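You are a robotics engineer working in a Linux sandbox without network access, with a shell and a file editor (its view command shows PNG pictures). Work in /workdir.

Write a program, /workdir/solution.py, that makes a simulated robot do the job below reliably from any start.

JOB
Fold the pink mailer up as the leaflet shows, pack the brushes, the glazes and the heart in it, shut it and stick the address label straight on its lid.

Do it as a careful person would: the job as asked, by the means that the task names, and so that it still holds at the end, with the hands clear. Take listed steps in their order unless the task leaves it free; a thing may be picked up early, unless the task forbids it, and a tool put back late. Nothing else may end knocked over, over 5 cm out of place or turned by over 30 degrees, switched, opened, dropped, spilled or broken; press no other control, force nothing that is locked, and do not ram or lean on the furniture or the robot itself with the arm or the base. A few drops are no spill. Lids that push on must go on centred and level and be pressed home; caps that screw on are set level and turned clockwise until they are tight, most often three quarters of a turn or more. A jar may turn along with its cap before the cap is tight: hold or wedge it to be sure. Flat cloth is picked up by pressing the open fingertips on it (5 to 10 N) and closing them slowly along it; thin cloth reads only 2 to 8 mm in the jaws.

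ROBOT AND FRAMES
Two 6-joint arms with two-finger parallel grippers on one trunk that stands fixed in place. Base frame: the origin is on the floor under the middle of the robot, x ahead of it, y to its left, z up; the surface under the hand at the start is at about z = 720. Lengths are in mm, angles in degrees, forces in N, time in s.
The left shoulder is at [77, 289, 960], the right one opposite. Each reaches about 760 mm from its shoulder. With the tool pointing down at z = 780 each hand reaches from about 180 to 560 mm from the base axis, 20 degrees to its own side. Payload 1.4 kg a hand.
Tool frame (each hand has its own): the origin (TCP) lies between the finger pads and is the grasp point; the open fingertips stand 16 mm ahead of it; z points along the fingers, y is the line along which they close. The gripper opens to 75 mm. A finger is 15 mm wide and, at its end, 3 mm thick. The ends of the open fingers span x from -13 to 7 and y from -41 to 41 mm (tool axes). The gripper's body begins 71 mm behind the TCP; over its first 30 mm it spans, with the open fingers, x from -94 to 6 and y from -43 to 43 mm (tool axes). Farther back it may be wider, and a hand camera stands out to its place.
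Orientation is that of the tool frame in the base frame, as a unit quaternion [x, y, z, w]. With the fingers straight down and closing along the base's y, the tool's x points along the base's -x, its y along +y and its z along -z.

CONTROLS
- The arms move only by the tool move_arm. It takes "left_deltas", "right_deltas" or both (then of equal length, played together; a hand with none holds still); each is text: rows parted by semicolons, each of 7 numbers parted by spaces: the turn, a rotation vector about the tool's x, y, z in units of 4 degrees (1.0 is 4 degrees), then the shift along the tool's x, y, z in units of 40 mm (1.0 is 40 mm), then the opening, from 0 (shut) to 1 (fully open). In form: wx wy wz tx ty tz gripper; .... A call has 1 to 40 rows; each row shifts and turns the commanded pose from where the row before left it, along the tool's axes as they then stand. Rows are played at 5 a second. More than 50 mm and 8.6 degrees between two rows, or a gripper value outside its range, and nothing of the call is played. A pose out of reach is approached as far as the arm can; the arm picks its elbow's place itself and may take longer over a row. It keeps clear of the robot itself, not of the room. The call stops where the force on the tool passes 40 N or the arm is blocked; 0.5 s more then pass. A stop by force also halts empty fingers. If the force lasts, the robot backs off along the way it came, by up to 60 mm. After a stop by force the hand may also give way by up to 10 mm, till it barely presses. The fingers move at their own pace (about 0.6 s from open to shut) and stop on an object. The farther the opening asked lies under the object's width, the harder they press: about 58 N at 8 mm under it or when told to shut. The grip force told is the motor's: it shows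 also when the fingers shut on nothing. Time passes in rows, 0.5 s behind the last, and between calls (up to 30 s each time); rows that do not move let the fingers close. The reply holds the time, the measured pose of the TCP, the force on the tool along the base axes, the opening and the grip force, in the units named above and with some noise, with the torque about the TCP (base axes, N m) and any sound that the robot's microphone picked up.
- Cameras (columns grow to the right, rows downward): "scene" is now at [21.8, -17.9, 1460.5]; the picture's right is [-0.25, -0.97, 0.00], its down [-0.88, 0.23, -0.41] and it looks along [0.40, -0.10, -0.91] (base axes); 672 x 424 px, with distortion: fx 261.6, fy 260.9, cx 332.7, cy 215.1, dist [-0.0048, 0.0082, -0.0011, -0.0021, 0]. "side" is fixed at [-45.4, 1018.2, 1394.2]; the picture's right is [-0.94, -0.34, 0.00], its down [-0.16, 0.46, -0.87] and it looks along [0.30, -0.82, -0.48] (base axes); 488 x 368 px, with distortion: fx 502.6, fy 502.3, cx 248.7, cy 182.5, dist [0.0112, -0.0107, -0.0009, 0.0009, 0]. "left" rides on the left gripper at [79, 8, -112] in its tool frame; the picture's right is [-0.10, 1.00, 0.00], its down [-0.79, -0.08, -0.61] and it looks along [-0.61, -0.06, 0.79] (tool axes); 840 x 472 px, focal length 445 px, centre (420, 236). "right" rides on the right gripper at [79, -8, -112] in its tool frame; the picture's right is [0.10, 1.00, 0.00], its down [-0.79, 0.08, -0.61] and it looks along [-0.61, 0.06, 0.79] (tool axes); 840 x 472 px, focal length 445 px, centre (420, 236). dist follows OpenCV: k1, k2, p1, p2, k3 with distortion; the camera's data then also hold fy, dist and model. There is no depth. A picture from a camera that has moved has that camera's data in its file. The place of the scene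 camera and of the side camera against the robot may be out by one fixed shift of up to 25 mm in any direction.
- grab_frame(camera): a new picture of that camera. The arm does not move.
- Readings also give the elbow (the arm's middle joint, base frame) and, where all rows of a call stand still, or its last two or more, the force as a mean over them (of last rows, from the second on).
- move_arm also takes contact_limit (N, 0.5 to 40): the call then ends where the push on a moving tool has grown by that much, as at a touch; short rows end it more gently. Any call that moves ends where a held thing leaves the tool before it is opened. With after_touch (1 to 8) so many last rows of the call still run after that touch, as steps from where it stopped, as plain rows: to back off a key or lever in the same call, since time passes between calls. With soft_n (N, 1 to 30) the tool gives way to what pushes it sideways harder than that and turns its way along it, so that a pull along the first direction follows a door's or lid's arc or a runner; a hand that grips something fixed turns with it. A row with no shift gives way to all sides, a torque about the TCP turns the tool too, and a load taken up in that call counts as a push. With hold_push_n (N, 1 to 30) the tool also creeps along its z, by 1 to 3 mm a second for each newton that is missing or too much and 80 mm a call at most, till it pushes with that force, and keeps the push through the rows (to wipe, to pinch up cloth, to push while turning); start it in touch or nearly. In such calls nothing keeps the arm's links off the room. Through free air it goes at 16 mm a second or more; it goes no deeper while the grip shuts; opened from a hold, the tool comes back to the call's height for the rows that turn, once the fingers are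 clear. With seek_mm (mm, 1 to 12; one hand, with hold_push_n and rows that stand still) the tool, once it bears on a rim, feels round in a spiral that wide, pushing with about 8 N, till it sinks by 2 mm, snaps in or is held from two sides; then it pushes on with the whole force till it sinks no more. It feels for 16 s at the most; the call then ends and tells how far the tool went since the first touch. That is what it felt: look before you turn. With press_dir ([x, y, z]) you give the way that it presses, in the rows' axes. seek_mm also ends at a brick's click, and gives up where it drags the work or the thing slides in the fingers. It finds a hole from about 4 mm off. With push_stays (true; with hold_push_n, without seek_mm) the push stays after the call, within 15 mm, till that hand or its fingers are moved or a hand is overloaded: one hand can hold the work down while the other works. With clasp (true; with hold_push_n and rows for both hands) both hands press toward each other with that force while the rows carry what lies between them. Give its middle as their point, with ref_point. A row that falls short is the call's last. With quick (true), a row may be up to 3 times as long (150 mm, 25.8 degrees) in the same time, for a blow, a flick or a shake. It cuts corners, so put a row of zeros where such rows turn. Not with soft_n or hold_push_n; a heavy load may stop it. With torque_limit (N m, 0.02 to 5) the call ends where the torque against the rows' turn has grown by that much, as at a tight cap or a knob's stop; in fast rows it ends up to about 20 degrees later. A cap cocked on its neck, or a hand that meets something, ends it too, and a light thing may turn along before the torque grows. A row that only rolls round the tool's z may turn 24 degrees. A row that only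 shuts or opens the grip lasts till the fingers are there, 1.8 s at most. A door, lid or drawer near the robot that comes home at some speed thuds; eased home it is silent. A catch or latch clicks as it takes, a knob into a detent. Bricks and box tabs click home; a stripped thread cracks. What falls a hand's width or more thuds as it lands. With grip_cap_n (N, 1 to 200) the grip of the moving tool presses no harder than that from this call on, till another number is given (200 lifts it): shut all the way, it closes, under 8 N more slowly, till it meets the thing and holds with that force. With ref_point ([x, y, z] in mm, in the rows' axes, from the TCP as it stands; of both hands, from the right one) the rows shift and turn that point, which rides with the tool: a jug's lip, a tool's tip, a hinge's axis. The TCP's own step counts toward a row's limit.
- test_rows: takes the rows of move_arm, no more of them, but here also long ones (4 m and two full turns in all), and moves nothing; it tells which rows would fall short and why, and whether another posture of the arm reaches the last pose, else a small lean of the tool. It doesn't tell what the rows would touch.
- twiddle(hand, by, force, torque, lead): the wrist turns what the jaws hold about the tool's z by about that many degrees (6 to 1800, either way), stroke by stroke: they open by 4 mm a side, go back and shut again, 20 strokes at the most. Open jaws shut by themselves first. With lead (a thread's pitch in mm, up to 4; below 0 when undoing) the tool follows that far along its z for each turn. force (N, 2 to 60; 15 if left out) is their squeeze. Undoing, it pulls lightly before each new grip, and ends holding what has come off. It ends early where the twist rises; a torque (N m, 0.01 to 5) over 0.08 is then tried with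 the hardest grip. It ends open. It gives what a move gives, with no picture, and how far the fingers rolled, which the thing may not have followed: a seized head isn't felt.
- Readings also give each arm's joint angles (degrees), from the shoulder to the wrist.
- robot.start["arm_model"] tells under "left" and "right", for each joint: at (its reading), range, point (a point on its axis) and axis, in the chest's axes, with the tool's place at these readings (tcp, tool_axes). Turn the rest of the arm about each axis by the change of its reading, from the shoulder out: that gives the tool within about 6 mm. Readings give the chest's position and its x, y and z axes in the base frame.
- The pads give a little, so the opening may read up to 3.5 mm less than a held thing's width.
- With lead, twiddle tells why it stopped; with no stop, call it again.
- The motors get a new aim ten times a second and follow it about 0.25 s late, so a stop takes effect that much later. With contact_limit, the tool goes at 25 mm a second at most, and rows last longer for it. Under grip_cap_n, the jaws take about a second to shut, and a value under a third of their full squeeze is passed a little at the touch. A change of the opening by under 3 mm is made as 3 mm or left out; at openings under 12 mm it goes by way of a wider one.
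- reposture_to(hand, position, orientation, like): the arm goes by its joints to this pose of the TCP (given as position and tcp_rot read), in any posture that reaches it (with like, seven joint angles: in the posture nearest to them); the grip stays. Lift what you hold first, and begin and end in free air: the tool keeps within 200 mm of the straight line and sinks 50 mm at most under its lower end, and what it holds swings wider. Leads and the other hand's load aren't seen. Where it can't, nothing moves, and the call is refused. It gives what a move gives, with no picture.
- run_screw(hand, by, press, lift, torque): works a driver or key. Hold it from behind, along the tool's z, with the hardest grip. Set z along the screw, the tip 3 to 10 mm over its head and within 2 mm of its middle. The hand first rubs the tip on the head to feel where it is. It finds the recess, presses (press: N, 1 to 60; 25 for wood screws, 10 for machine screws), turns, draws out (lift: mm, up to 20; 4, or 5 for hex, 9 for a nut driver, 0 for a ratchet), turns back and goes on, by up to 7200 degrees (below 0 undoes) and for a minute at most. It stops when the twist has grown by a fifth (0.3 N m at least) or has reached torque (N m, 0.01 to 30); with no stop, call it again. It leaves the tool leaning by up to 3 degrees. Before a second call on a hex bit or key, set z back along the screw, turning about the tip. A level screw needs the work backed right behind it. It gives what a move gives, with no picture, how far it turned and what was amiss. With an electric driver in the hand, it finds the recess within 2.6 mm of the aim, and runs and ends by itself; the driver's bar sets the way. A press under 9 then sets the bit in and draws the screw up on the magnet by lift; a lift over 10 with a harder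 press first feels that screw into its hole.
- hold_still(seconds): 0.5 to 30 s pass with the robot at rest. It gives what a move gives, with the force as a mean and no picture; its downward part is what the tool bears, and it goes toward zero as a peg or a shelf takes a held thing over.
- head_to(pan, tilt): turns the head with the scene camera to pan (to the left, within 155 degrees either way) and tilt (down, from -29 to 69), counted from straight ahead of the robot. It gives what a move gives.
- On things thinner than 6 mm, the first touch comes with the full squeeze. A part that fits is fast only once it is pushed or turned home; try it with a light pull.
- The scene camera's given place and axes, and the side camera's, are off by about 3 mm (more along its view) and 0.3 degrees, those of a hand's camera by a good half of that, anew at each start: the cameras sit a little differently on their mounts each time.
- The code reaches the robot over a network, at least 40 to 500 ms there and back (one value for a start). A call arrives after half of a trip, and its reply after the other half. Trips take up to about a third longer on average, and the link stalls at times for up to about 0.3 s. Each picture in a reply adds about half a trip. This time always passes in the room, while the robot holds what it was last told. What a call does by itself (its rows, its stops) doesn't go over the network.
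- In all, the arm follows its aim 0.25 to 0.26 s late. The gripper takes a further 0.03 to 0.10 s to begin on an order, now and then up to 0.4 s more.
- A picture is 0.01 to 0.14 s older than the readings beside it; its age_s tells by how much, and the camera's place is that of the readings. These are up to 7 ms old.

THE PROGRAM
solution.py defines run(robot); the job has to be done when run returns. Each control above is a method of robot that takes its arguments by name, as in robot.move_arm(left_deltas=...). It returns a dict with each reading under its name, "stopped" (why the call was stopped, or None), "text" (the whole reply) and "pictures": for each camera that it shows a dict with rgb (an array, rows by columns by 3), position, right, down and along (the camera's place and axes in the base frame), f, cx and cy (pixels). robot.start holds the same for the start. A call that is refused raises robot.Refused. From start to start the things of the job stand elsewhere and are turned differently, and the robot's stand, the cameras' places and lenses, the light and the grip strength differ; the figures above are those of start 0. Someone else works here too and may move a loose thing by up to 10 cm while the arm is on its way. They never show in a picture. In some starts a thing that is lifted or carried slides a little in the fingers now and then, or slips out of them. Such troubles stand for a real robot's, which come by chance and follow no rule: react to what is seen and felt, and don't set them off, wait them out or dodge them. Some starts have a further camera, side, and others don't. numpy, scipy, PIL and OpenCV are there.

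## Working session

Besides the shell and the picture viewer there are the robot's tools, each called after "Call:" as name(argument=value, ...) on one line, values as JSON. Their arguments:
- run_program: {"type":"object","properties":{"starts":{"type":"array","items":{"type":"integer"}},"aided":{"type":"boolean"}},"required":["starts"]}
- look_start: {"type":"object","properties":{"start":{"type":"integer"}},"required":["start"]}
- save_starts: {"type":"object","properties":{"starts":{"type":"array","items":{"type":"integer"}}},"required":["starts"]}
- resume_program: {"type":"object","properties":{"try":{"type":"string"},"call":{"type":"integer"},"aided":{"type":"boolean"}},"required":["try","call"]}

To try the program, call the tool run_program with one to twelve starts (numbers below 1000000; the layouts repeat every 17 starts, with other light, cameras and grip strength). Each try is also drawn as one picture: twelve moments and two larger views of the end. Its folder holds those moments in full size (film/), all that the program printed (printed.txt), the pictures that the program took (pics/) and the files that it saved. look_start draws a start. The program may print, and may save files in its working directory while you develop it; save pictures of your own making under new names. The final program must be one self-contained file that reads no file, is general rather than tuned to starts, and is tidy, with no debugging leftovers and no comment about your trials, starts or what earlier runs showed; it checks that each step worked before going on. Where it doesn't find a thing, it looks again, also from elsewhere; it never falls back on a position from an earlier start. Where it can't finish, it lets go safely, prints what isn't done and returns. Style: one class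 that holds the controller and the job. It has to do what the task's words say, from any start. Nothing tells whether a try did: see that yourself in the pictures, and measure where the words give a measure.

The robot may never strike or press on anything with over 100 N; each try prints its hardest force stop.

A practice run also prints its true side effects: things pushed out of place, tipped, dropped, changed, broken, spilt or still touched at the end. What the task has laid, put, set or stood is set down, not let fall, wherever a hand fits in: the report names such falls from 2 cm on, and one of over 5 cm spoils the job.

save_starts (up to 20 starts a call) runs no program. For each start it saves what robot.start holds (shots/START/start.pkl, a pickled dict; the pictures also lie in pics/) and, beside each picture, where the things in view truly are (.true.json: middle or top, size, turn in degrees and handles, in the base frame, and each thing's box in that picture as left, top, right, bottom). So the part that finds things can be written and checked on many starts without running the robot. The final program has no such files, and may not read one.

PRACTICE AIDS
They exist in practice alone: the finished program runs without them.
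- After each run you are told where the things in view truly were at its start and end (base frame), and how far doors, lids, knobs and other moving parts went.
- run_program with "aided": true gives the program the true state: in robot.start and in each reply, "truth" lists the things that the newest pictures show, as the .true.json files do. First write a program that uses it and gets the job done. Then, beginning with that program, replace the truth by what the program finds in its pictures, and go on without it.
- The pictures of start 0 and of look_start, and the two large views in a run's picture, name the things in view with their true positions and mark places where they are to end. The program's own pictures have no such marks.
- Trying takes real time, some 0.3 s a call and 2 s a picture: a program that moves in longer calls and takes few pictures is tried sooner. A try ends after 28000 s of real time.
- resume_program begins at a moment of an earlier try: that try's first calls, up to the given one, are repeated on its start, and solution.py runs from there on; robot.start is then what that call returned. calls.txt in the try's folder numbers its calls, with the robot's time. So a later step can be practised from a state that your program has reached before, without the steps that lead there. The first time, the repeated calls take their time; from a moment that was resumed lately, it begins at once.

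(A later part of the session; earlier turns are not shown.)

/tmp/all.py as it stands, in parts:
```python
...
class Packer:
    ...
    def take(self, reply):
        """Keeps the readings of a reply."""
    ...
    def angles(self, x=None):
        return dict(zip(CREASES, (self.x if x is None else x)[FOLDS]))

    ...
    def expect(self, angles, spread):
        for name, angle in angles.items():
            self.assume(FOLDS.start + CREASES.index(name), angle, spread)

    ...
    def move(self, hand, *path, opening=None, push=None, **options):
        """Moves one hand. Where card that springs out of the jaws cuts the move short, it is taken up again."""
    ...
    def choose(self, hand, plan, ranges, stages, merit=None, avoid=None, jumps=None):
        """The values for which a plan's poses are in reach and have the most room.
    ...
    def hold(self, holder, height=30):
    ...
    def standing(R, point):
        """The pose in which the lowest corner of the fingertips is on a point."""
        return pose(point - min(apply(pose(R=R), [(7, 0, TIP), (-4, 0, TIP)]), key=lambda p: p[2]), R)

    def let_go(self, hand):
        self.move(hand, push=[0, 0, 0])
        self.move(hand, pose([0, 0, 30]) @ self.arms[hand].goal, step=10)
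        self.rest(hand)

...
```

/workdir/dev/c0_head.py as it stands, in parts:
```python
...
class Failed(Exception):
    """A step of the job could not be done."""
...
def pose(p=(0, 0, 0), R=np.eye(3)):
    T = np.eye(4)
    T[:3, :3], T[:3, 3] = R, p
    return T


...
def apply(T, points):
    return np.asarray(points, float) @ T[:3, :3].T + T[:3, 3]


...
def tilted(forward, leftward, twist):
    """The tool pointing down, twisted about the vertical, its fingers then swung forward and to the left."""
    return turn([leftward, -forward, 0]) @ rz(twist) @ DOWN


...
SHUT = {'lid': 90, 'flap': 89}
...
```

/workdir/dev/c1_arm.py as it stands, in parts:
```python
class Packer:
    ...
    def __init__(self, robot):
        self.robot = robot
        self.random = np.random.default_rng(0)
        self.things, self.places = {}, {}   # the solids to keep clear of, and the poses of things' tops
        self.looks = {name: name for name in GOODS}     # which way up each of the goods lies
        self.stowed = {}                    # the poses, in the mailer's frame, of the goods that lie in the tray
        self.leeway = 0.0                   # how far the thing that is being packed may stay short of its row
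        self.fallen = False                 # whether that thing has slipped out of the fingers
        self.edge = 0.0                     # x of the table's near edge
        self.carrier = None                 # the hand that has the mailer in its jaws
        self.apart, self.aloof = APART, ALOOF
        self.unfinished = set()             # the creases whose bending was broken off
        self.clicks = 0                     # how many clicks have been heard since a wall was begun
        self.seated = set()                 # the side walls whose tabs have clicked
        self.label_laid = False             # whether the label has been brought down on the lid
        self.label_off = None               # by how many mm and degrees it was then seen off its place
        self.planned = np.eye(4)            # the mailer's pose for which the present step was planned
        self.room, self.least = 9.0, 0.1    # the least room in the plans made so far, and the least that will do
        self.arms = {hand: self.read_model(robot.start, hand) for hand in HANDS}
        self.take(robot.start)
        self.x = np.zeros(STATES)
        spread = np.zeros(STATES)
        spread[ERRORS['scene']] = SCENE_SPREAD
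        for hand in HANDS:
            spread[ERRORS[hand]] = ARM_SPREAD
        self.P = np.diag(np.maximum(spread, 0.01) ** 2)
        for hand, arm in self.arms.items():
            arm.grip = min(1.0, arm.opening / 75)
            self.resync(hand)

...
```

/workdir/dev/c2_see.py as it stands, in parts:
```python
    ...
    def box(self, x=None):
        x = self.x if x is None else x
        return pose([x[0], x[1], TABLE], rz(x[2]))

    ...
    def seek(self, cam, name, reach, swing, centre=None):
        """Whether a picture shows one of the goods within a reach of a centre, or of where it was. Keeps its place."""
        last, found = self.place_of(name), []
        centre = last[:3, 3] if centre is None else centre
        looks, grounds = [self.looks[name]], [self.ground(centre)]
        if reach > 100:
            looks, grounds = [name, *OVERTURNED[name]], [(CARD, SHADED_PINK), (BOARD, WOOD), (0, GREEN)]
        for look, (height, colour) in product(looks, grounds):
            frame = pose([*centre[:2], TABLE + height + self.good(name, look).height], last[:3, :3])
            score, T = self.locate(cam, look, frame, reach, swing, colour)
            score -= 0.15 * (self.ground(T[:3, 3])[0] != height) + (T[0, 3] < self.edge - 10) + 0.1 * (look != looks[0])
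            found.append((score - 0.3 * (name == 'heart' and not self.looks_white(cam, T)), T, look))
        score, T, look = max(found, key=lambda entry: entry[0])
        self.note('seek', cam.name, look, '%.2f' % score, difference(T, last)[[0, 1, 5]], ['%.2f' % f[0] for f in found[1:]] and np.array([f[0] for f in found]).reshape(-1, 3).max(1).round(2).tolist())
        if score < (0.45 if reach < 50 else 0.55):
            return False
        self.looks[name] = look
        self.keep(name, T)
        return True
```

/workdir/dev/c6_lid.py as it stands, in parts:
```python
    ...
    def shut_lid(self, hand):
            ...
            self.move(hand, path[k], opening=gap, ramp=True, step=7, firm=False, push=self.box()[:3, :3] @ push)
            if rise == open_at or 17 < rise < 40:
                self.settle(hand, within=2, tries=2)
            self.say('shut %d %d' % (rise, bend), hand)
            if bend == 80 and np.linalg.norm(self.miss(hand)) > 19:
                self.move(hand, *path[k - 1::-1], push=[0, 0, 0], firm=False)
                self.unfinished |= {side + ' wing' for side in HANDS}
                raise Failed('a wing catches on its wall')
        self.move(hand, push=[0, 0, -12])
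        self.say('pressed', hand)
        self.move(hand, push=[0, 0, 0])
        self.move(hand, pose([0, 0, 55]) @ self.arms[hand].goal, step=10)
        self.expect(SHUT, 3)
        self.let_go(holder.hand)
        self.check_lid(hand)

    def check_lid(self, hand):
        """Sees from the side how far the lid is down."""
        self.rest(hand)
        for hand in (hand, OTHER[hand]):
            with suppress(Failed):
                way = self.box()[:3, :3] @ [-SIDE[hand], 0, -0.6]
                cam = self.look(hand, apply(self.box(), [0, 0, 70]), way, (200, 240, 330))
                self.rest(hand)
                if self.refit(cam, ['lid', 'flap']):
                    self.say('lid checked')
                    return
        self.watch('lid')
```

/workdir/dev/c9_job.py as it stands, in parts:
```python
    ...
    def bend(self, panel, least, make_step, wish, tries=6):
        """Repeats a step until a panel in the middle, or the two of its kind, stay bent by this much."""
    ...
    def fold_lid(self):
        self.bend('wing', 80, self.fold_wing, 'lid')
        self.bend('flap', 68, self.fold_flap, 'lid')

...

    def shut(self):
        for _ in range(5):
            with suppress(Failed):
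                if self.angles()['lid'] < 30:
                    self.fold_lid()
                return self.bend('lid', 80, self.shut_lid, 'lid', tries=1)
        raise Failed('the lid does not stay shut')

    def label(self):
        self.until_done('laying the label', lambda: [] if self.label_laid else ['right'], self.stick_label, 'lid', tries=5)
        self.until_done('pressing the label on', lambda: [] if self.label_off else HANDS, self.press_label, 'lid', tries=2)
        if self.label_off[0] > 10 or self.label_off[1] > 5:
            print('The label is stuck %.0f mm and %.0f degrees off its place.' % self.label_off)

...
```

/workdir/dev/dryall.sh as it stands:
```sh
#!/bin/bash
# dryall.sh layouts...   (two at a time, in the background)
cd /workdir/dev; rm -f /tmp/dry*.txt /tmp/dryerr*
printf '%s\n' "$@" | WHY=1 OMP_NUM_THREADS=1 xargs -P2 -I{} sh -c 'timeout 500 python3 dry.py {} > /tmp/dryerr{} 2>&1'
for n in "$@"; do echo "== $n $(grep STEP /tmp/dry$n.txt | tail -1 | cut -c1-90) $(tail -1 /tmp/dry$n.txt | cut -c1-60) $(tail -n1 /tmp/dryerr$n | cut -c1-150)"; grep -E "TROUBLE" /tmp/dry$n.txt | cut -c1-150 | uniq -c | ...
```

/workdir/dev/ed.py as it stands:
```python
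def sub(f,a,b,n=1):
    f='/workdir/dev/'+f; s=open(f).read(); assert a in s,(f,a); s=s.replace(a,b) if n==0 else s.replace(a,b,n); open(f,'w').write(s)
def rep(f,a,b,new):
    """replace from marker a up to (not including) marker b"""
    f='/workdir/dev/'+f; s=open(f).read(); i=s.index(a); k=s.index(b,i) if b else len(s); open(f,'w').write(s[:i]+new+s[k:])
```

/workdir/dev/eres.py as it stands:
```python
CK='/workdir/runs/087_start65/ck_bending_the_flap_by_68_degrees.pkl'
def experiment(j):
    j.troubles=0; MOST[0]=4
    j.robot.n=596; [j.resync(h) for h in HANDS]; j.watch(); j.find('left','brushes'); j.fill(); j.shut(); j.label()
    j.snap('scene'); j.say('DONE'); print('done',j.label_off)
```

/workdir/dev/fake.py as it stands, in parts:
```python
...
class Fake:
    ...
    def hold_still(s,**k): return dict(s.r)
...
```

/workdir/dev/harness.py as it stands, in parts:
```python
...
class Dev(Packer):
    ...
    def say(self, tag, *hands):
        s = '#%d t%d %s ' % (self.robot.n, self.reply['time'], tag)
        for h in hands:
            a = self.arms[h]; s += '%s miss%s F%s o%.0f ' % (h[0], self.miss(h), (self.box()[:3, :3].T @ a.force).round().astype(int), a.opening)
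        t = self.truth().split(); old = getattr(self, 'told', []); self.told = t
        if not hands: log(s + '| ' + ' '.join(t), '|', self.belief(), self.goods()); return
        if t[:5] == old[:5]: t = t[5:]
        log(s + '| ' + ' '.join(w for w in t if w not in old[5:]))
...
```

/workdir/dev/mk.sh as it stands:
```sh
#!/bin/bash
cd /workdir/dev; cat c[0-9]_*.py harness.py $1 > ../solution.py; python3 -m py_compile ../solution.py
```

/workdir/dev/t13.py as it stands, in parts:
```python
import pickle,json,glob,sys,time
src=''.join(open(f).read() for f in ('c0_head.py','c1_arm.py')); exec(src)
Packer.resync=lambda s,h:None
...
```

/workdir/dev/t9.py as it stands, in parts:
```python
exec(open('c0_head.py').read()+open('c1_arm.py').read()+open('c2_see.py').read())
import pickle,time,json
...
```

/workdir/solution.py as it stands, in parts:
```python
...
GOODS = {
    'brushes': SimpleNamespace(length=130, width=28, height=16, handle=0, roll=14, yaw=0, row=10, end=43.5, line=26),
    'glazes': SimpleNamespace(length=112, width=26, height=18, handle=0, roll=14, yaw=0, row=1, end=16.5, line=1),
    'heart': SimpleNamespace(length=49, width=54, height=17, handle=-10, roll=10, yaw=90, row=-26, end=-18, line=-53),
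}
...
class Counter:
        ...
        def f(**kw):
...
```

```bash
cd /workdir/dev; PYTHONPATH=. python3 - <<'E'
from ed import *
sub('c6_lid.py',"""        self.move(hand, push=[0, 0, -12])
        self.say('pressed', hand)
""","""        self.move(hand, push=[0, 0, -12])
        self.take(self.robot.hold_still(seconds=8))
        self.say('pressed', hand)
""")
sub('c6_lid.py',"""    def check_lid(self, hand):""",'''    def press_lid(self, hand):
        """Holds a lid that has sprung back down for a while, with shut fingertips."""
        def plan(twist, forward, leftward):
            T = self.standing(tilted(forward, leftward, twist), apply(self.box(), [-30, -25, 65.5]))
            return [pose([0, 0, 55]) @ T, T]

        ranges = [(-180, 0, 180), (-30, 10, 45), (-40, 0, 40)]
        T = plan(*self.choose(hand, plan, ranges, [dict(opening=0, touch='card', folds=SHUT)] * 2))[1]
        yield
        self.hold(SimpleNamespace(hand=hand, pose=T, opening=0, force=12), 55)
        self.take(self.robot.hold_still(seconds=25))
        self.expect(SHUT, 3)
        self.let_go(hand)
        self.check_lid(hand)

    def check_lid(self, hand):''')
rep('c9_job.py',"    def shut(self):","    def label(self):",'''    def shut(self):
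        for _ in range(5):
            with suppress(Failed):
                if self.angles()['lid'] < 30:
                    self.fold_lid()
                self.bend('lid', 75, self.shut_lid, 'lid', tries=1)
                self.bend('lid', 85, self.press_lid, 'lid', tries=1)
                return
        if self.angles()['lid'] < 82:
            raise Failed('the lid does not stay shut')

''')
sub('c9_job.py',"""            print('The label is stuck %.0f mm and %.0f degrees off its place.' % self.label_off)""",
"""            raise Failed('the label is stuck %.0f mm and %.0f degrees off its place' % self.label_off)""")
E
cat res.sh; cat e51.py; grep -n "MARK packed_glazes\|MARK packed_brushes\|MARK packed_heart" ../runs/095_start105/log.txt ../runs/087_start75/log.txt; grep -n -A12 "def tilted" c0_head.py | head -8
```

```text
#!/bin/bash
# res.sh <ck file> [most troubles] [python body]
cd /workdir; body=${3:-"j.fold(); j.fill(); j.shut(); j.label()"}
cat > dev/eres.py <<F
CK='$(realpath $1)'
def experiment(j):
    j.troubles=0; MOST[0]=${2:-3}
    $body
    j.snap('scene'); j.say('DONE'); print('done',j.label_off)
F
bash dev/mk.sh eres.py; python3 -c "
import pickle; from types import SimpleNamespace
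print('call',pickle.load(open('$1','rb'))[0])"
CK=None
def experiment(j):
    j.survey(); j.say('surveyed'); j.mark('cal')
    pickle.dump(dict(things=j.things,places=j.places,edge=j.edge,x=j.x),open('world.pkl','wb'))
    T=j.robot.truth
    if T:
        m=T['pink mailer']; G=j.box()@inverse(pose([*m['centre'][:2],720],rz(m['yaw'])))
        for n,k in (('brushes','brushes'),('glazes','glazes'),('heart','heart'),('board','goods board'),('label','address label')):
            if k in T:
                t=T[k]; log('ERR',n,difference(j.places[n],G@pose([*t['centre'][:2],t['foot_top_z'][1]],rz(t['yaw']-90*(n=='heart'))))[[0,1,2,5]])
    log('edge',j.edge,'leaflet',j.places['leaflet'][:3,3],{h:j.things[h+' furniture'].T[1,3] for h in HANDS})
    j.fold(); j.fill(); j.shut(); j.label(); j.snap('scene'); j.say('DONE'); print('done',j.label_off)
../runs/095_start105/log.txt:433:MARK packed_brushes call 670 time 1695 cpu 266
../runs/087_start75/log.txt:355:MARK packed_brushes call 555 time 1346 cpu 177
../runs/087_start75/log.txt:373:MARK packed_glazes call 589 time 1402 cpu 182
../runs/087_start75/log.txt:390:MARK packed_heart call 634 time 1477 cpu 188
157:def tilted(forward, leftward, twist):
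158-    """The tool pointing down, twisted about the vertical, its fingers then swung forward and to the left."""
159-    return turn([leftward, -forward, 0]) @ rz(twist) @ DOWN
160-
161-
162-def hand_shape(opening):
163-    """Balls (x, y, z, radius) that cover the hand, in the tool's frame."""
164-    balls = [(x, s * (opening / 2 + y), z, 0)
```

```bash
cd /workdir; grep -n "def press_lid\|hold_still" dev/c6_lid.py; sed -n '/def shut(self)/,/def label/p' dev/c9_job.py; bash dev/res.sh runs/095_start105/ck_packed_brushes.pkl 5 "[j.stow(n) for n in ('glazes','heart')]; j.rest(*HANDS); j.shut(); j.bend('lid', 99, j.press_lid, 'lid', tries=1) if 0 else j.perform(j.press_lid, HANDS, 'lid'); j.say('STEP pressed again'); j.label()"
```

```text
32:        self.take(self.robot.hold_still(seconds=8))
98:        self.take(self.robot.hold_still(seconds=8))
106:    def press_lid(self, hand):
116:        self.take(self.robot.hold_still(seconds=25))
    def shut(self):
        for _ in range(5):
            with suppress(Failed):
                if self.angles()['lid'] < 30:
                    self.fold_lid()
                self.bend('lid', 75, self.shut_lid, 'lid', tries=1)
                self.bend('lid', 85, self.press_lid, 'lid', tries=1)
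                return
        if self.angles()['lid'] < 82:
            raise Failed('the lid does not stay shut')

    def label(self):
call 670
```

Call:
resume_program(try="095_start105", call=670, aided=true)

```text
start 105: the program crashed; ended at 1696 s after 0 calls; force stops 1, the hardest at 41 N; side effects: none; picture: runs/096_start105/film.png
truly, at the start (base frame, mm): pink mailer middle [310.0, -84.0, 721.0], turned -59.0 degrees; brushes middle [257.0, 235.0, 738.0], turned 176.0 degrees; pink mailer inside top [314.0, -82.0, 723.0], turned -59.0 degrees; glazes middle [261.0, 310.0, 739.0], turned -179.0 degrees; heart middle [244.0, 387.0, 738.0], turned 172.0 degrees; address label middle [289.0, -422.0, 795.0], turned -89.0 degrees; goods board middle [261.0, 310.0, 725.0], turned 178.0 degrees; pink mailer left lid wing middle [407.0, 104.0, 721.0], turned to 0.0 degrees (shut 90.0, open 0.0); pink mailer front wall middle [233.0, -131.0, 721.0], turned to 0.0 degrees (shut 90.0, open 0.0); pink mailer left outer wall middle [243.0, 27.0, 721.0], turned to -0.0 degrees (shut 90.0, open 0.0); pink mailer left front ear middle [171.0, -27.0, 721.0], turned to -0.0 degrees (shut 90.0, open 0.0); pink mailer back wall middle [388.0, -37.0, 721.0], turned to -0.0 degrees (shut 90.0, open 0.0); pink mailer left back ear middle [323.0, 66.0, 721.0], turned to 0.0 degrees (shut 90.0, open 0.0); pink mailer left wall top middle [225.0, 57.0, 721.0], turned to -0.0 degrees (shut 90.0, open 0.0); pink mailer right outer wall middle [378.0, -195.0, 721.0], turned to -0.0 degrees (shut 90.0, open 0.0); pink mailer right front ear middle [297.0, -234.0, 721.0], turned to -0.0 degrees (shut 90.0, open 0.0)
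truly, at the end (base frame, mm): pink mailer middle [440.0, -2.0, 721.0], turned -99.0 degrees; brushes middle [484.0, -4.0, 731.0], turned -99.0 degrees; pink mailer inside top [444.0, -3.0, 723.0], turned -99.0 degrees; glazes middle [261.0, 310.0, 739.0], turned -179.0 degrees; heart middle [244.0, 387.0, 738.0], turned 172.0 degrees; address label middle [289.0, -422.0, 795.0], turned -89.0 degrees; pink mailer tuck flap middle [541.0, -18.0, 899.0], turned to 81.7 degrees (shut 90.0, open 0.0); pink mailer left lid wing middle [524.0, 71.0, 846.0], turned to 93.6 degrees (shut 90.0, open 0.0); pink mailer lid middle [530.0, -16.0, 832.0], turned to -33.2 degrees (shut 90.0, open 0.0); pink mailer left wall top middle [454.0, 92.0, 784.0], turned to 92.5 degrees (shut 90.0, open 0.0); pink mailer right lid wing middle [499.0, -98.0, 846.0], turned to 92.1 degrees (shut 90.0, open 0.0); pink mailer front wall middle [381.0, 7.0, 753.0], turned to 89.9 degrees (shut 90.0, open 0.0); pink mailer right wall top middle [426.0, -96.0, 784.0], turned to 91.4 degrees (shut 90.0, open 0.0); pink mailer back wall middle [498.0, -11.0, 753.0], turned to 89.4 degrees (shut 90.0, open 0.0); pink mailer left inner wall middle [453.0, 88.0, 753.0], turned to 86.8 degrees (shut 90.0, open 0.0); pink mailer left outer wall middle [455.0, 95.0, 753.0], turned to 89.6 degrees (shut 90.0, open 0.0)
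truly, parts that move: pink mailer left lid wing turns from 90 (shut) to 0 (open) degrees: 0 at the start, 0 to 157.1 on the way, 93.6 at the end; pink mailer front wall turns from 90 (shut) to 0 (open) degrees: 0 at the start, 0 to 138.7 on the way, 89.9 at the end; pink mailer left outer wall turns from 90 (shut) to 0 (open) degrees: -0 at the start, -0.7 to 91.2 on the way, 89.6 at the end; pink mailer left front ear turns from 90 (shut) to 0 (open) degrees: -0 at the start, -5.8 to 160 on the way, 89.5 at the end; pink mailer back wall turns from 90 (shut) to 0 (open) degrees: -0 at the start, -0.2 to 91.2 on the way, 89.4 at the end; pink mailer left back ear turns from 90 (shut) to 0 (open) degrees: 0 at the start, 0 to 172 on the way, 89.5 at the end; pink mailer left wall top turns from 90 (shut) to 0 (open) degrees: -0 at the start, -4.4 to 94.2 on the way, 92.5 at the end; pink mailer right outer wall turns from 90 (shut) to 0 (open) degrees: -0 at the start, -0 to 90.4 on the way, 89.6 at the end
Traceback (most recent call last):
  File "solution.py", line 2820, in run
    try: experiment(j)
         ~~~~~~~~~~^^^
  File "solution.py", line 2828, in experiment
    [j.stow(n) for n in ('glazes','heart')]; j.rest(*HANDS); j.shut(); j.bend('lid', 99, j.press_lid, 'lid', tries=1) if 0 else j.perform(j.press_lid, HANDS, 'lid'); j.say('STEP pressed again'); j.label()
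     ~~~~~~^^^
  File "solution.py", line 2662, in stow
    self.perform(lambda hand: step(hand, name), self.hands_for(name), 'lid')
    ~~~~~~~~~~~~^^^^^^^^^^^^^^^^^^^^^^^^^^^^^^^^^^^^^^^^^^^^^^^^^^^^^^^^^^^^
  File "solution.py", line 1351, in perform
    room, drag = self.rehearse(step, way[-1], least), None
                 ~~~~~~~~~~~~~^^^^^^^^^^^^^^^^^^^^^^
  File "solution.py", line 1298, in rehearse
    next(step)
    ~~~~^^^^^^
  File "solution.py", line 2345, in pack
    good = self.good(name)
  File "solution.py", line 799, in good
    width, height = OVERTURNED[name].get(look or self.looks[name], (good.width, good.height))
                                                 ^^^^^^^^^^
AttributeError: 'Dev' object has no attribute 'looks'. Did you mean: 'look'?
```

```bash
cd /workdir; bash dev/res.sh runs/095_start105/ck_packed_brushes.pkl 5 "j.looks={n:n for n in GOODS}; [j.stow(n) for n in ('glazes','heart')]; j.rest(*HANDS); j.shut(); j.perform(j.press_lid, HANDS, 'lid'); j.say('STEP pressed again'); j.label()"
```

```text
call 670
```

Call:
resume_program(try="095_start105", call=670, aided=true)

```text
start 105: the program ran to its end; ended at 2254 s after 261 calls; force stops 0; side effects: none; picture: runs/097_start105/film.png
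truly, at the start (base frame, mm): pink mailer middle [310.0, -84.0, 721.0], turned -59.0 degrees; brushes middle [257.0, 235.0, 738.0], turned 176.0 degrees; pink mailer inside top [314.0, -82.0, 723.0], turned -59.0 degrees; glazes middle [261.0, 310.0, 739.0], turned -179.0 degrees; heart middle [244.0, 387.0, 738.0], turned 172.0 degrees; address label middle [289.0, -422.0, 795.0], turned -89.0 degrees; goods board middle [261.0, 310.0, 725.0], turned 178.0 degrees; pink mailer left lid wing middle [407.0, 104.0, 721.0], turned to 0.0 degrees (shut 90.0, open 0.0); pink mailer front wall middle [233.0, -131.0, 721.0], turned to 0.0 degrees (shut 90.0, open 0.0); pink mailer left outer wall middle [243.0, 27.0, 721.0], turned to -0.0 degrees (shut 90.0, open 0.0); pink mailer left front ear middle [171.0, -27.0, 721.0], turned to -0.0 degrees (shut 90.0, open 0.0); pink mailer back wall middle [388.0, -37.0, 721.0], turned to -0.0 degrees (shut 90.0, open 0.0); pink mailer left back ear middle [323.0, 66.0, 721.0], turned to 0.0 degrees (shut 90.0, open 0.0); pink mailer left wall top middle [225.0, 57.0, 721.0], turned to -0.0 degrees (shut 90.0, open 0.0); pink mailer right outer wall middle [378.0, -195.0, 721.0], turned to -0.0 degrees (shut 90.0, open 0.0); pink mailer right front ear middle [297.0, -234.0, 721.0], turned to -0.0 degrees (shut 90.0, open 0.0)
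truly, at the end (base frame, mm): pink mailer middle [426.0, -32.0, 721.0], turned -87.0 degrees; brushes middle [469.0, -24.0, 731.0], turned -87.0 degrees; glazes middle [442.0, -27.0, 732.0], turned -87.0 degrees; address label middle [431.0, -52.0, 784.0], turned -87.0 degrees; label feeder middle [334.0, -421.0, 757.0], turned -89.0 degrees; goods board middle [261.0, 310.0, 725.0], turned 178.0 degrees; pink mailer right wall top middle [431.0, -127.0, 784.0], turned to 91.4 degrees (shut 90.0, open 0.0); pink mailer right front ear middle [398.0, -128.0, 752.0], turned to 89.7 degrees (shut 90.0, open 0.0); pink mailer right outer wall middle [431.0, -130.0, 753.0], turned to 89.6 degrees (shut 90.0, open 0.0); pink mailer right inner wall middle [430.0, -123.0, 753.0], turned to 87.9 degrees (shut 90.0, open 0.0); pink mailer right lid wing middle [431.0, -118.0, 759.0], turned to 92.1 degrees (shut 90.0, open 0.0); order tray middle [630.0, 780.0, 915.0], turned -90.0 degrees
truly, parts that move: pink mailer left lid wing turns from 90 (shut) to 0 (open) degrees: 0 at the start, 0 to 93.6 on the way, 93.5 at the end; pink mailer front wall turns from 90 (shut) to 0 (open) degrees: 0 at the start, 0 to 89.9 on the way, 89.2 at the end; pink mailer left outer wall turns from 90 (shut) to 0 (open) degrees: -0 at the start, -0 to 89.6 on the way, 89.6 at the end; pink mailer left front ear turns from 90 (shut) to 0 (open) degrees: -0 at the start, -0 to 89.5 on the way, 89.5 at the end; pink mailer back wall turns from 90 (shut) to 0 (open) degrees: -0 at the start, -0 to 91.2 on the way, 91.2 at the end; pink mailer left back ear turns from 90 (shut) to 0 (open) degrees: 0 at the start, 0 to 0 on the way, 0 at the end; pink mailer left wall top turns from 90 (shut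) to 0 (open) degrees: -0 at the start, -0 to 92.5 on the way, 92.4 at the end; pink mailer right outer wall turns from 90 (shut) to 0 (open) degrees: -0 at the start, -0 to 90 on the way, 89.6 at the end
done (np.float64(1.9495021908468382), np.float64(0.4999999999999992))
```

```bash
cd /workdir; grep -E "TROUBLE|STEP|seek|lid checked|  !|gauge|holds" runs/097_start105/log.txt | sed -E 's/lfe[0-9]+ lbe.* ri[0-9]+//; s/[lr][fb]e-[0-9] //g' | cut -c1-250; cp runs/097_start105/film.png /tmp/m.png
```

```text
  seek left glazes 0.87 [-2.2  2.1 -0.5] []
  seek left heart 0.94 [-11.9   3.9  -1. ] []
  !680 ['stopped in row 1 (left hand): the held thing left the tool; the commanded pose is now the measured one']
  TROUBLE glazes the left arm was stopped on its way stow:2662 perform:1368 pack:2351 go:1183
#686 t1723 STEP glazes | box[440, -2, 721] y-99 t0 F89 B89 L-33 lo89 lt92 li86 ro89 rt91 ri87 lw93 rw92 | off [-12.5  -4.7   1. ] li+5 bru [-4.9 43.8 11. ] y0 t0
  seek scene glazes 0.79 [ 12.4  -4.8 -12. ] [0.8 0.4 0.3 0.4]
  seek left glazes 0.90 [-7.2  3.7  0.5] [0.9 0.4 0.3 0.3]
  seek left heart 0.96 [ 2.5 -1.1 -0.5] []
  seek left glazes 0.89 [0.1 0.4 0.5] []
  seek left heart 0.94 [0.4 0.3 0. ] []
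#706 t1792 STEP glazes | box[440, -2, 721] y-99 t0 F89 B89 L-33 T81 lo89 lt92 li86 ro89 rt91 ri87 lw93 rw92 | off [-18.3  -3.9   0.4] li+5 bru [-4.9 43.8 11. ] y0 t0
  seek left glazes 0.76 [-0.1 -5.3  0. ] []
  seek left glazes 0.84 [ 2.6  2.2 -0.5] []
#726 t1831 STEP glazes | box[440, -2, 721] y-99 t0 F89 B89 L-33 T81 rfe89 rbe89 lo89 lt92 li86 ro89 rt91 ri87 lw93 rw92 | off [-19.9  -2.3   0.2] li+5 bru [-4.9 43.8 11. ] y0 t0; gla [-2.3  1.7 12. ] y0 t0
  seek left glazes 0.87 [-3.3  1.4 -0.5] []
#738 t1849 STEP glazes | box[440, -2, 721] y-99 t0 F89 B89 L-33 T81 rfe89 rbe89 lo89 lt92 li86 ro89 rt91 ri87 lw93 rw92 | off [-14.5  -2.2   0.7] li+5 bru [-4.9 43.8 11. ] y0 t0; gla [-2.7 16.8 12. ] y0 t0
  seek left heart 0.91 [1.8 0.4 0. ] []
  !748 ['stopped in row 7 (left hand): the held thing left the tool; the commanded pose is now the measured one']
  TROUBLE heart the left arm was stopped on its way stow:2662 perform:1368 pack:2351 go:1183
#754 t1880 STEP heart | box[440, -2, 721] y-99 t0 F89 B89 L-33 T81 rfe89 rbe89 lo89 lt92 li86 ro89 rt91 ri87 lw93 rw92 | off [-12.2  -4.6   0.9] li+5 bru [-4.9 43.8 11. ] y0 t0; gla [-2.7 16.8 12. ] y0 t0
  seek scene heart 0.89 [ 33.2   2.2 -12.5] [0.9]
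  seek left heart 0.97 [-3.4  4.7 -0.5] [1.]
  seek left heart 0.78 [0.  3.  0.5] []
  seek left heart 0.71 [ 3.4 -3.2  0.5] []
#778 t1921 STEP heart | box[439, -3, 721] y-98 t0 F89 B89 L-33 T77 lfe89 rfe89 rbe89 lo89 lt92 li86 ro89 rt91 ri87 lw93 rw92 | off [-17.7  -1.3   0.4] li+5 bru [-5.1 43.7 11. ] y0 t0; gla [-3.4 16.7 12. ] y0 t0; hea [  2.1 -21.9  11. ] y179 t0
#803 t1988 holds r miss[ 1.5  0.5 -2.6] F[ 0 -1 11] o0 | 
  gauge lid expected 87 likely [86. 90.] range 55297
  gauge flap expected 89 likely [ 60. 108.] range 17031
#847 t2063 lid checked | box[427, -31, 721] y-87 t0 F89 B91 L91 T88 lfe89 rfe89 rbe89 lo89 lt92 li86 ro89 rt91 ri87 lw93 rw92 | off [-17.  -10.   -0.4] L-4 li+5 bru [-4.7 43.3 11. ] y0 t0; gla [-3.2 16.2 12. ] y0 t0; hea [  1.8 -22.1  11. ] y179 t0
#847 t2063 STEP bending the lid by 75 degrees | box[427, -31, 721] y-87 t0 F89 B91 L91 T88 lfe89 rfe89 rbe89 lo89 lt92 li86 ro89 rt91 ri87 lw93 rw92 | off [-17.  -10.   -0.4] L-4 li+5 bru [-4.7 43.3 11. ] y0 t0; gla [-3.2 16.2 12. ] y0 t0; hea [  1.8
#854 t2076 holds l miss[-3.2 -3.2 -4.6] F[ 0  2 11] o0 | 
  gauge lid expected 87 likely [86. 90.] range 54922
  gauge flap expected 89 likely [ 60. 108.] range 18102
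#861 t2120 lid checked | box[427, -31, 721] y-87 t0 F89 B91 L91 T88 lfe89 rfe89 rbe89 lo89 lt92 li86 ro89 rt91 ri87 lw93 rw92 | off [-17.2 -10.8  -0.6] L-4 li+5 bru [-4.7 43.3 11. ] y0 t0; gla [-3.2 15.2 12. ] y0 t0; hea [  1.8 -22.1  11. ] y179 t0
#861 t2120 STEP pressed again | box[427, -31, 721] y-87 t0 F89 B91 L91 T88 lfe89 rfe89 rbe89 lo89 lt92 li86 ro89 rt91 ri87 lw93 rw92 | off [-17.2 -10.8  -0.6] L-4 li+5 bru [-4.7 43.3 11. ] y0 t0; gla [-3.2 15.2 12. ] y0 t0; hea [  1.8 -22.1  11. ] y1
#897 t2185 holds l miss[-0.5 -2.   0.7] F[-2 -1  9] o0 | box[427, -32, 721] y-87 t0
#905 t2204 STEP laying the label | box[426, -32, 721] y-87 t0 F89 B91 L91 T88 lfe89 rfe89 rbe89 lo89 lt92 li86 ro89 rt91 ri87 lw93 rw92 | off [-13.4  -9.5  -0.3] L-4 li+5 bru [-5.7 43.4 11. ] y0 t0; gla [-4.2 16.2 12. ] y0 t0; add [20.3  4.9 64. ] y0
#930 t2253 STEP pressing the label on | box[426, -32, 721] y-87 t0 F89 B91 L91 T88 lfe89 rfe89 rbe89 lo89 lt92 li86 ro89 rt91 ri87 lw93 rw92 | off [-23.7 -12.7  -0.3] L-4 li+5 bru [-5.7 43.4 11. ] y0 t0; gla [-4.2 16.2 12. ] y0 t0; add [20.2  3.9 64.
```

```bash
cd /workdir/dev; PYTHONPATH=. python3 - <<'E'
from ed import *
sub('c2_see.py',""", ['%.2f' % f[0] for f in found[1:]] and np.array([f[0] for f in found]).reshape(-1, 3).max(1).round(2).tolist())""",")")
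sub('c1_arm.py',"""        self.looks = {name: name for name in GOODS}     # which way up each of the goods lies
""","""        self.looks = dict(zip(GOODS, GOODS))    # which way up each of the goods lies
""")
E
cd ..; bash dev/dryall.sh 4 6 2>&1 | tail -6 | cut -c1-200; cd dev; python3 final.py; cp ../solution.py final_v2.py; wc -l ../solution.py; grep -n "self\.say\|self\.note\|self\.mark\|self\.lab(" ../solution.py | head
```

```text
== 4 STEP pressing the label on t1056 cpu 162 [384.7 -29.5 -92.5] DONE 
== 6 STEP pressing the label on t1014 cpu 128 [403.3 -27.5 -88. ] DONE 
unused functions ['__init__', 'run']
unknown self. set()
unused globals []
undefined set()
2644 lines; longer than 125: 0 longer than 120: 43 max 125
2643 ../solution.py
```

Call:
run_program(starts=[110,111,112,113,114,115,116,117,118,119,120,121])

```text
start 110: the program ran to its end; ended at 1843 s after 704 calls; force stops 0; side effects: none; picture: runs/098_start110/film.png
truly, at the start (base frame, mm): pink mailer middle [375.0, -1.0, 721.0], turned -76.0 degrees; brushes middle [533.0, 399.0, 738.0], turned -58.0 degrees; pink mailer inside top [379.0, 0.0, 723.0], turned -76.0 degrees; glazes middle [471.0, 357.0, 739.0], turned -53.0 degrees; heart middle [419.0, 298.0, 738.0], turned -62.0 degrees; address label middle [413.0, -312.0, 795.0], turned -116.0 degrees; pink mailer left inner wall middle [326.0, 192.0, 721.0], turned to 0.0 degrees (shut 90.0, open 0.0); pink mailer front wall middle [288.0, -23.0, 721.0], turned to 0.0 degrees (shut 90.0, open 0.0); pink mailer left wall top middle [334.0, 159.0, 721.0], turned to -0.0 degrees (shut 90.0, open 0.0); pink mailer right front ear middle [319.0, -140.0, 721.0], turned to -0.0 degrees (shut 90.0, open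 0.0); pink mailer left outer wall middle [343.0, 125.0, 721.0], turned to -0.0 degrees (shut 90.0, open 0.0); pink mailer left front ear middle [259.0, 94.0, 721.0], turned to -0.0 degrees (shut 90.0, open 0.0); pink mailer left back ear middle [432.0, 139.0, 721.0], turned to 0.0 degrees (shut 90.0, open 0.0); pink mailer right outer wall middle [408.0, -127.0, 721.0], turned to -0.0 degrees (shut 90.0, open 0.0); goods board middle [471.0, 357.0, 725.0], turned -56.0 degrees; pink mailer right wall top middle [416.0, -161.0, 721.0], turned to -0.0 degrees (shut 90.0, open 0.0)
truly, at the end (base frame, mm): pink mailer middle [403.0, -24.0, 721.0], turned -92.0 degrees; brushes middle [446.0, -22.0, 731.0], turned -92.0 degrees; pink mailer inside top [407.0, -24.0, 723.0], turned -92.0 degrees; glazes middle [418.0, -24.0, 732.0], turned -91.0 degrees; heart middle [381.0, -24.0, 731.0], turned -91.0 degrees; address label middle [403.0, -48.0, 784.0], turned -91.0 degrees; label feeder middle [453.0, -332.0, 757.0], turned -116.0 degrees; goods board middle [471.0, 357.0, 725.0], turned -56.0 degrees; pink mailer right wall top middle [400.0, -119.0, 784.0], turned to 91.3 degrees (shut 90.0, open 0.0); pink mailer right front ear middle [367.0, -118.0, 752.0], turned to 89.7 degrees (shut 90.0, open 0.0); pink mailer right outer wall middle [400.0, -122.0, 753.0], turned to 89.6 degrees (shut 90.0, open 0.0); pink mailer right inner wall middle [400.0, -115.0, 753.0], turned to 88.1 degrees (shut 90.0, open 0.0); pink mailer right lid wing middle [401.0, -110.0, 759.0], turned to 90.7 degrees (shut 90.0, open 0.0); pink mailer right back ear middle [432.0, -120.0, 751.0], turned to 89.8 degrees (shut 90.0, open 0.0)
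truly, parts that move: pink mailer left inner wall turns from 90 (shut) to 0 (open) degrees: 0 at the start, 0 to 118.1 on the way, 88.7 at the end; pink mailer front wall turns from 90 (shut) to 0 (open) degrees: 0 at the start, 0 to 138.9 on the way, 89.2 at the end; pink mailer left wall top turns from 90 (shut) to 0 (open) degrees: -0 at the start, -4 to 91 on the way, 90.6 at the end; pink mailer right front ear turns from 90 (shut) to 0 (open) degrees: -0 at the start, -6.2 to 161.3 on the way, 89.7 at the end; pink mailer left outer wall turns from 90 (shut) to 0 (open) degrees: -0 at the start, -0.2 to 91.8 on the way, 89.6 at the end; pink mailer left front ear turns from 90 (shut) to 0 (open) degrees: -0 at the start, -6.2 to 161.8 on the way, 89.5 at the end; pink mailer left back ear turns from 90 (shut) to 0 (open) degrees: 0 at the start, 0 to 172 on the way, 89.5 at the end; pink mailer right outer wall turns from 90 (shut) to 0 (open) degrees: -0 at the start, -0.1 to 90.6 on the way, 89.6 at the end
The mailer is folded, packed, shut and labelled.

start 111: the program ran to its end; ended at 1950 s after 751 calls; force stops 0; side effects: none; picture: runs/098_start111/film.png
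truly, at the start (base frame, mm): pink mailer middle [439.0, -50.0, 721.0], turned -110.0 degrees; brushes middle [416.0, 414.0, 738.0], turned 68.0 degrees; pink mailer inside top [443.0, -51.0, 723.0], turned -110.0 degrees; glazes middle [486.0, 389.0, 739.0], turned 73.0 degrees; heart middle [564.0, 382.0, 738.0], turned 64.0 degrees; address label middle [475.0, -467.0, 795.0], turned -83.0 degrees; label feeder middle [519.0, -462.0, 757.0], turned -83.0 degrees; pink mailer right inner wall middle [371.0, -237.0, 721.0], turned to 0.0 degrees (shut 90.0, open 0.0); pink mailer right wall top middle [382.0, -205.0, 721.0], turned to -0.0 degrees (shut 90.0, open 0.0); goods board middle [486.0, 389.0, 725.0], turned 70.0 degrees; pink mailer right outer wall middle [394.0, -172.0, 721.0], turned to -0.0 degrees (shut 90.0, open 0.0); pink mailer right front ear middle [314.0, -133.0, 721.0], turned to -0.0 degrees (shut 90.0, open 0.0); pink mailer right back ear middle [481.0, -195.0, 721.0], turned to 0.0 degrees (shut 90.0, open 0.0); pink mailer right lid wing middle [570.0, -216.0, 721.0], turned to 0.0 degrees (shut 90.0, open 0.0)
truly, at the end (base frame, mm): pink mailer middle [418.0, -36.0, 721.0], turned -90.0 degrees; brushes middle [461.0, -37.0, 731.0], turned -90.0 degrees; pink mailer inside top [422.0, -36.0, 723.0], turned -90.0 degrees; glazes middle [434.0, -36.0, 732.0], turned -90.0 degrees; heart middle [396.0, -36.0, 731.0], turned 91.0 degrees; address label middle [421.0, -61.0, 784.0], turned -90.0 degrees; label feeder middle [519.0, -462.0, 757.0], turned -83.0 degrees; goods board middle [486.0, 389.0, 725.0], turned 70.0 degrees; pink mailer right wall top middle [418.0, -131.0, 784.0], turned to 90.8 degrees (shut 90.0, open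 0.0); pink mailer right front ear middle [385.0, -131.0, 752.0], turned to 89.7 degrees (shut 90.0, open 0.0); pink mailer right outer wall middle [418.0, -135.0, 753.0], turned to 89.6 degrees (shut 90.0, open 0.0); pink mailer right inner wall middle [418.0, -128.0, 753.0], turned to 88.6 degrees (shut 90.0, open 0.0); pink mailer right lid wing middle [419.0, -122.0, 759.0], turned to 94.0 degrees (shut 90.0, open 0.0); pink mailer right back ear middle [450.0, -131.0, 751.0], turned to 89.8 degrees (shut 90.0, open 0.0)
truly, parts that move: pink mailer right inner wall turns from 90 (shut) to 0 (open) degrees: 0 at the start, 0 to 137.5 on the way, 88.6 at the end; pink mailer right wall top turns from 90 (shut) to 0 (open) degrees: -0 at the start, -0.3 to 91.4 on the way, 90.8 at the end; pink mailer right outer wall turns from 90 (shut) to 0 (open) degrees: -0 at the start, -0 to 90.6 on the way, 89.6 at the end; pink mailer right front ear turns from 90 (shut) to 0 (open) degrees: -0 at the start, -3.9 to 161.6 on the way, 89.7 at the end; pink mailer right back ear turns from 90 (shut) to 0 (open) degrees: 0 at the start, 0 to 172 on the way, 89.8 at the end; pink mailer right lid wing turns from 90 (shut) to 0 (open) degrees: 0 at the start, 0 to 157.9 on the way, 94 at the end; pink mailer front wall turns from 90 (shut) to 0 (open) degrees: 0 at the start, 0 to 137.4 on the way, 89.2 at the end; pink mailer back wall turns from 90 (shut) to 0 (open) degrees: -0 at the start, -0 to 91.2 on the way, 91.2 at the end
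Trying again: the tabs of the right wall do not click.
Trying again: the left arm was stopped on its way.
The mailer is folded, packed, shut and labelled.

start 112: the program ran to its end; ended at 1843 s after 675 calls; force stops 1, the hardest at 40 N; side effects: none; picture: runs/098_start112/film.png
truly, at the start (base frame, mm): pink mailer middle [324.0, -223.0, 721.0], turned -97.0 degrees; brushes middle [441.0, 305.0, 738.0], turned -53.0 degrees; pink mailer inside top [328.0, -224.0, 723.0], turned -97.0 degrees; glazes middle [383.0, 258.0, 739.0], turned -48.0 degrees; heart middle [337.0, 194.0, 738.0], turned -57.0 degrees; address label middle [380.0, -516.0, 795.0], turned -86.0 degrees; pink mailer back wall middle [414.0, -235.0, 721.0], turned to -0.0 degrees (shut 90.0, open 0.0); pink mailer right outer wall middle [308.0, -352.0, 721.0], turned to -0.0 degrees (shut 90.0, open 0.0); pink mailer right back ear middle [398.0, -355.0, 721.0], turned to 0.0 degrees (shut 90.0, open 0.0); pink mailer right wall top middle [304.0, -387.0, 721.0], turned to -0.0 degrees (shut 90.0, open 0.0); pink mailer front wall middle [235.0, -212.0, 721.0], turned to 0.0 degrees (shut 90.0, open 0.0); pink mailer right front ear middle [221.0, -333.0, 721.0], turned to -0.0 degrees (shut 90.0, open 0.0); pink mailer left inner wall middle [349.0, -26.0, 721.0], turned to 0.0 degrees (shut 90.0, open 0.0); goods board middle [383.0, 258.0, 725.0], turned -51.0 degrees; pink mailer right inner wall middle [300.0, -421.0, 721.0], turned to 0.0 degrees (shut 90.0, open 0.0); pink mailer lid middle [503.0, -245.0, 721.0], turned to 0.0 degrees (shut 90.0, open 0.0)
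truly, at the end (base frame, mm): pink mailer middle [445.0, -46.0, 721.0], turned -90.0 degrees; brushes middle [487.0, -45.0, 731.0], turned -90.0 degrees; pink mailer inside top [449.0, -46.0, 723.0], turned -90.0 degrees; glazes middle [460.0, -45.0, 732.0], turned -90.0 degrees; heart middle [422.0, -49.0, 731.0], turned -89.0 degrees; address label middle [447.0, -68.0, 784.0], turned -89.0 degrees; label feeder middle [425.0, -513.0, 757.0], turned -86.0 degrees; goods board middle [383.0, 258.0, 725.0], turned -51.0 degrees; pink mailer right wall top middle [445.0, -141.0, 785.0], turned to 87.3 degrees (shut 90.0, open 0.0); pink mailer right front ear middle [412.0, -141.0, 752.0], turned to 89.5 degrees (shut 90.0, open 0.0); pink mailer right outer wall middle [445.0, -144.0, 753.0], turned to 89.6 degrees (shut 90.0, open 0.0); pink mailer right inner wall middle [445.0, -137.0, 754.0], turned to 92.1 degrees (shut 90.0, open 0.0); pink mailer right lid wing middle [445.0, -132.0, 759.0], turned to 92.9 degrees (shut 90.0, open 0.0); order tray middle [680.0, 680.0, 915.0], turned -90.0 degrees; pink mailer right back ear middle [477.0, -141.0, 751.0], turned to 89.5 degrees (shut 90.0, open 0.0)
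truly, parts that move: pink mailer back wall turns from 90 (shut) to 0 (open) degrees: -0 at the start, -0.2 to 91.2 on the way, 91.2 at the end; pink mailer right outer wall turns from 90 (shut) to 0 (open) degrees: -0 at the start, -0 to 90.5 on the way, 89.6 at the end; pink mailer right back ear turns from 90 (shut) to 0 (open) degrees: 0 at the start, 0 to 172 on the way, 89.5 at the end; pink mailer right wall top turns from 90 (shut) to 0 (open) degrees: -0 at the start, -0.3 to 90.7 on the way, 87.3 at the end; pink mailer front wall turns from 90 (shut) to 0 (open) degrees: 0 at the start, 0 to 138.3 on the way, 89.2 at the end; pink mailer right front ear turns from 90 (shut) to 0 (open) degrees: -0 at the start, -5.1 to 161.6 on the way, 89.5 at the end; pink mailer left inner wall turns from 90 (shut) to 0 (open) degrees: 0 at the start, 0 to 111 on the way, 90 at the end; pink mailer right inner wall turns from 90 (shut) to 0 (open) degrees: 0 at the start, 0 to 107.5 on the way, 92.1 at the end
The mailer is folded, packed, shut and labelled.

start 113: the program ran to its end; ended at 1973 s after 790 calls; force stops 0; side effects: none; picture: runs/098_start113/film.png
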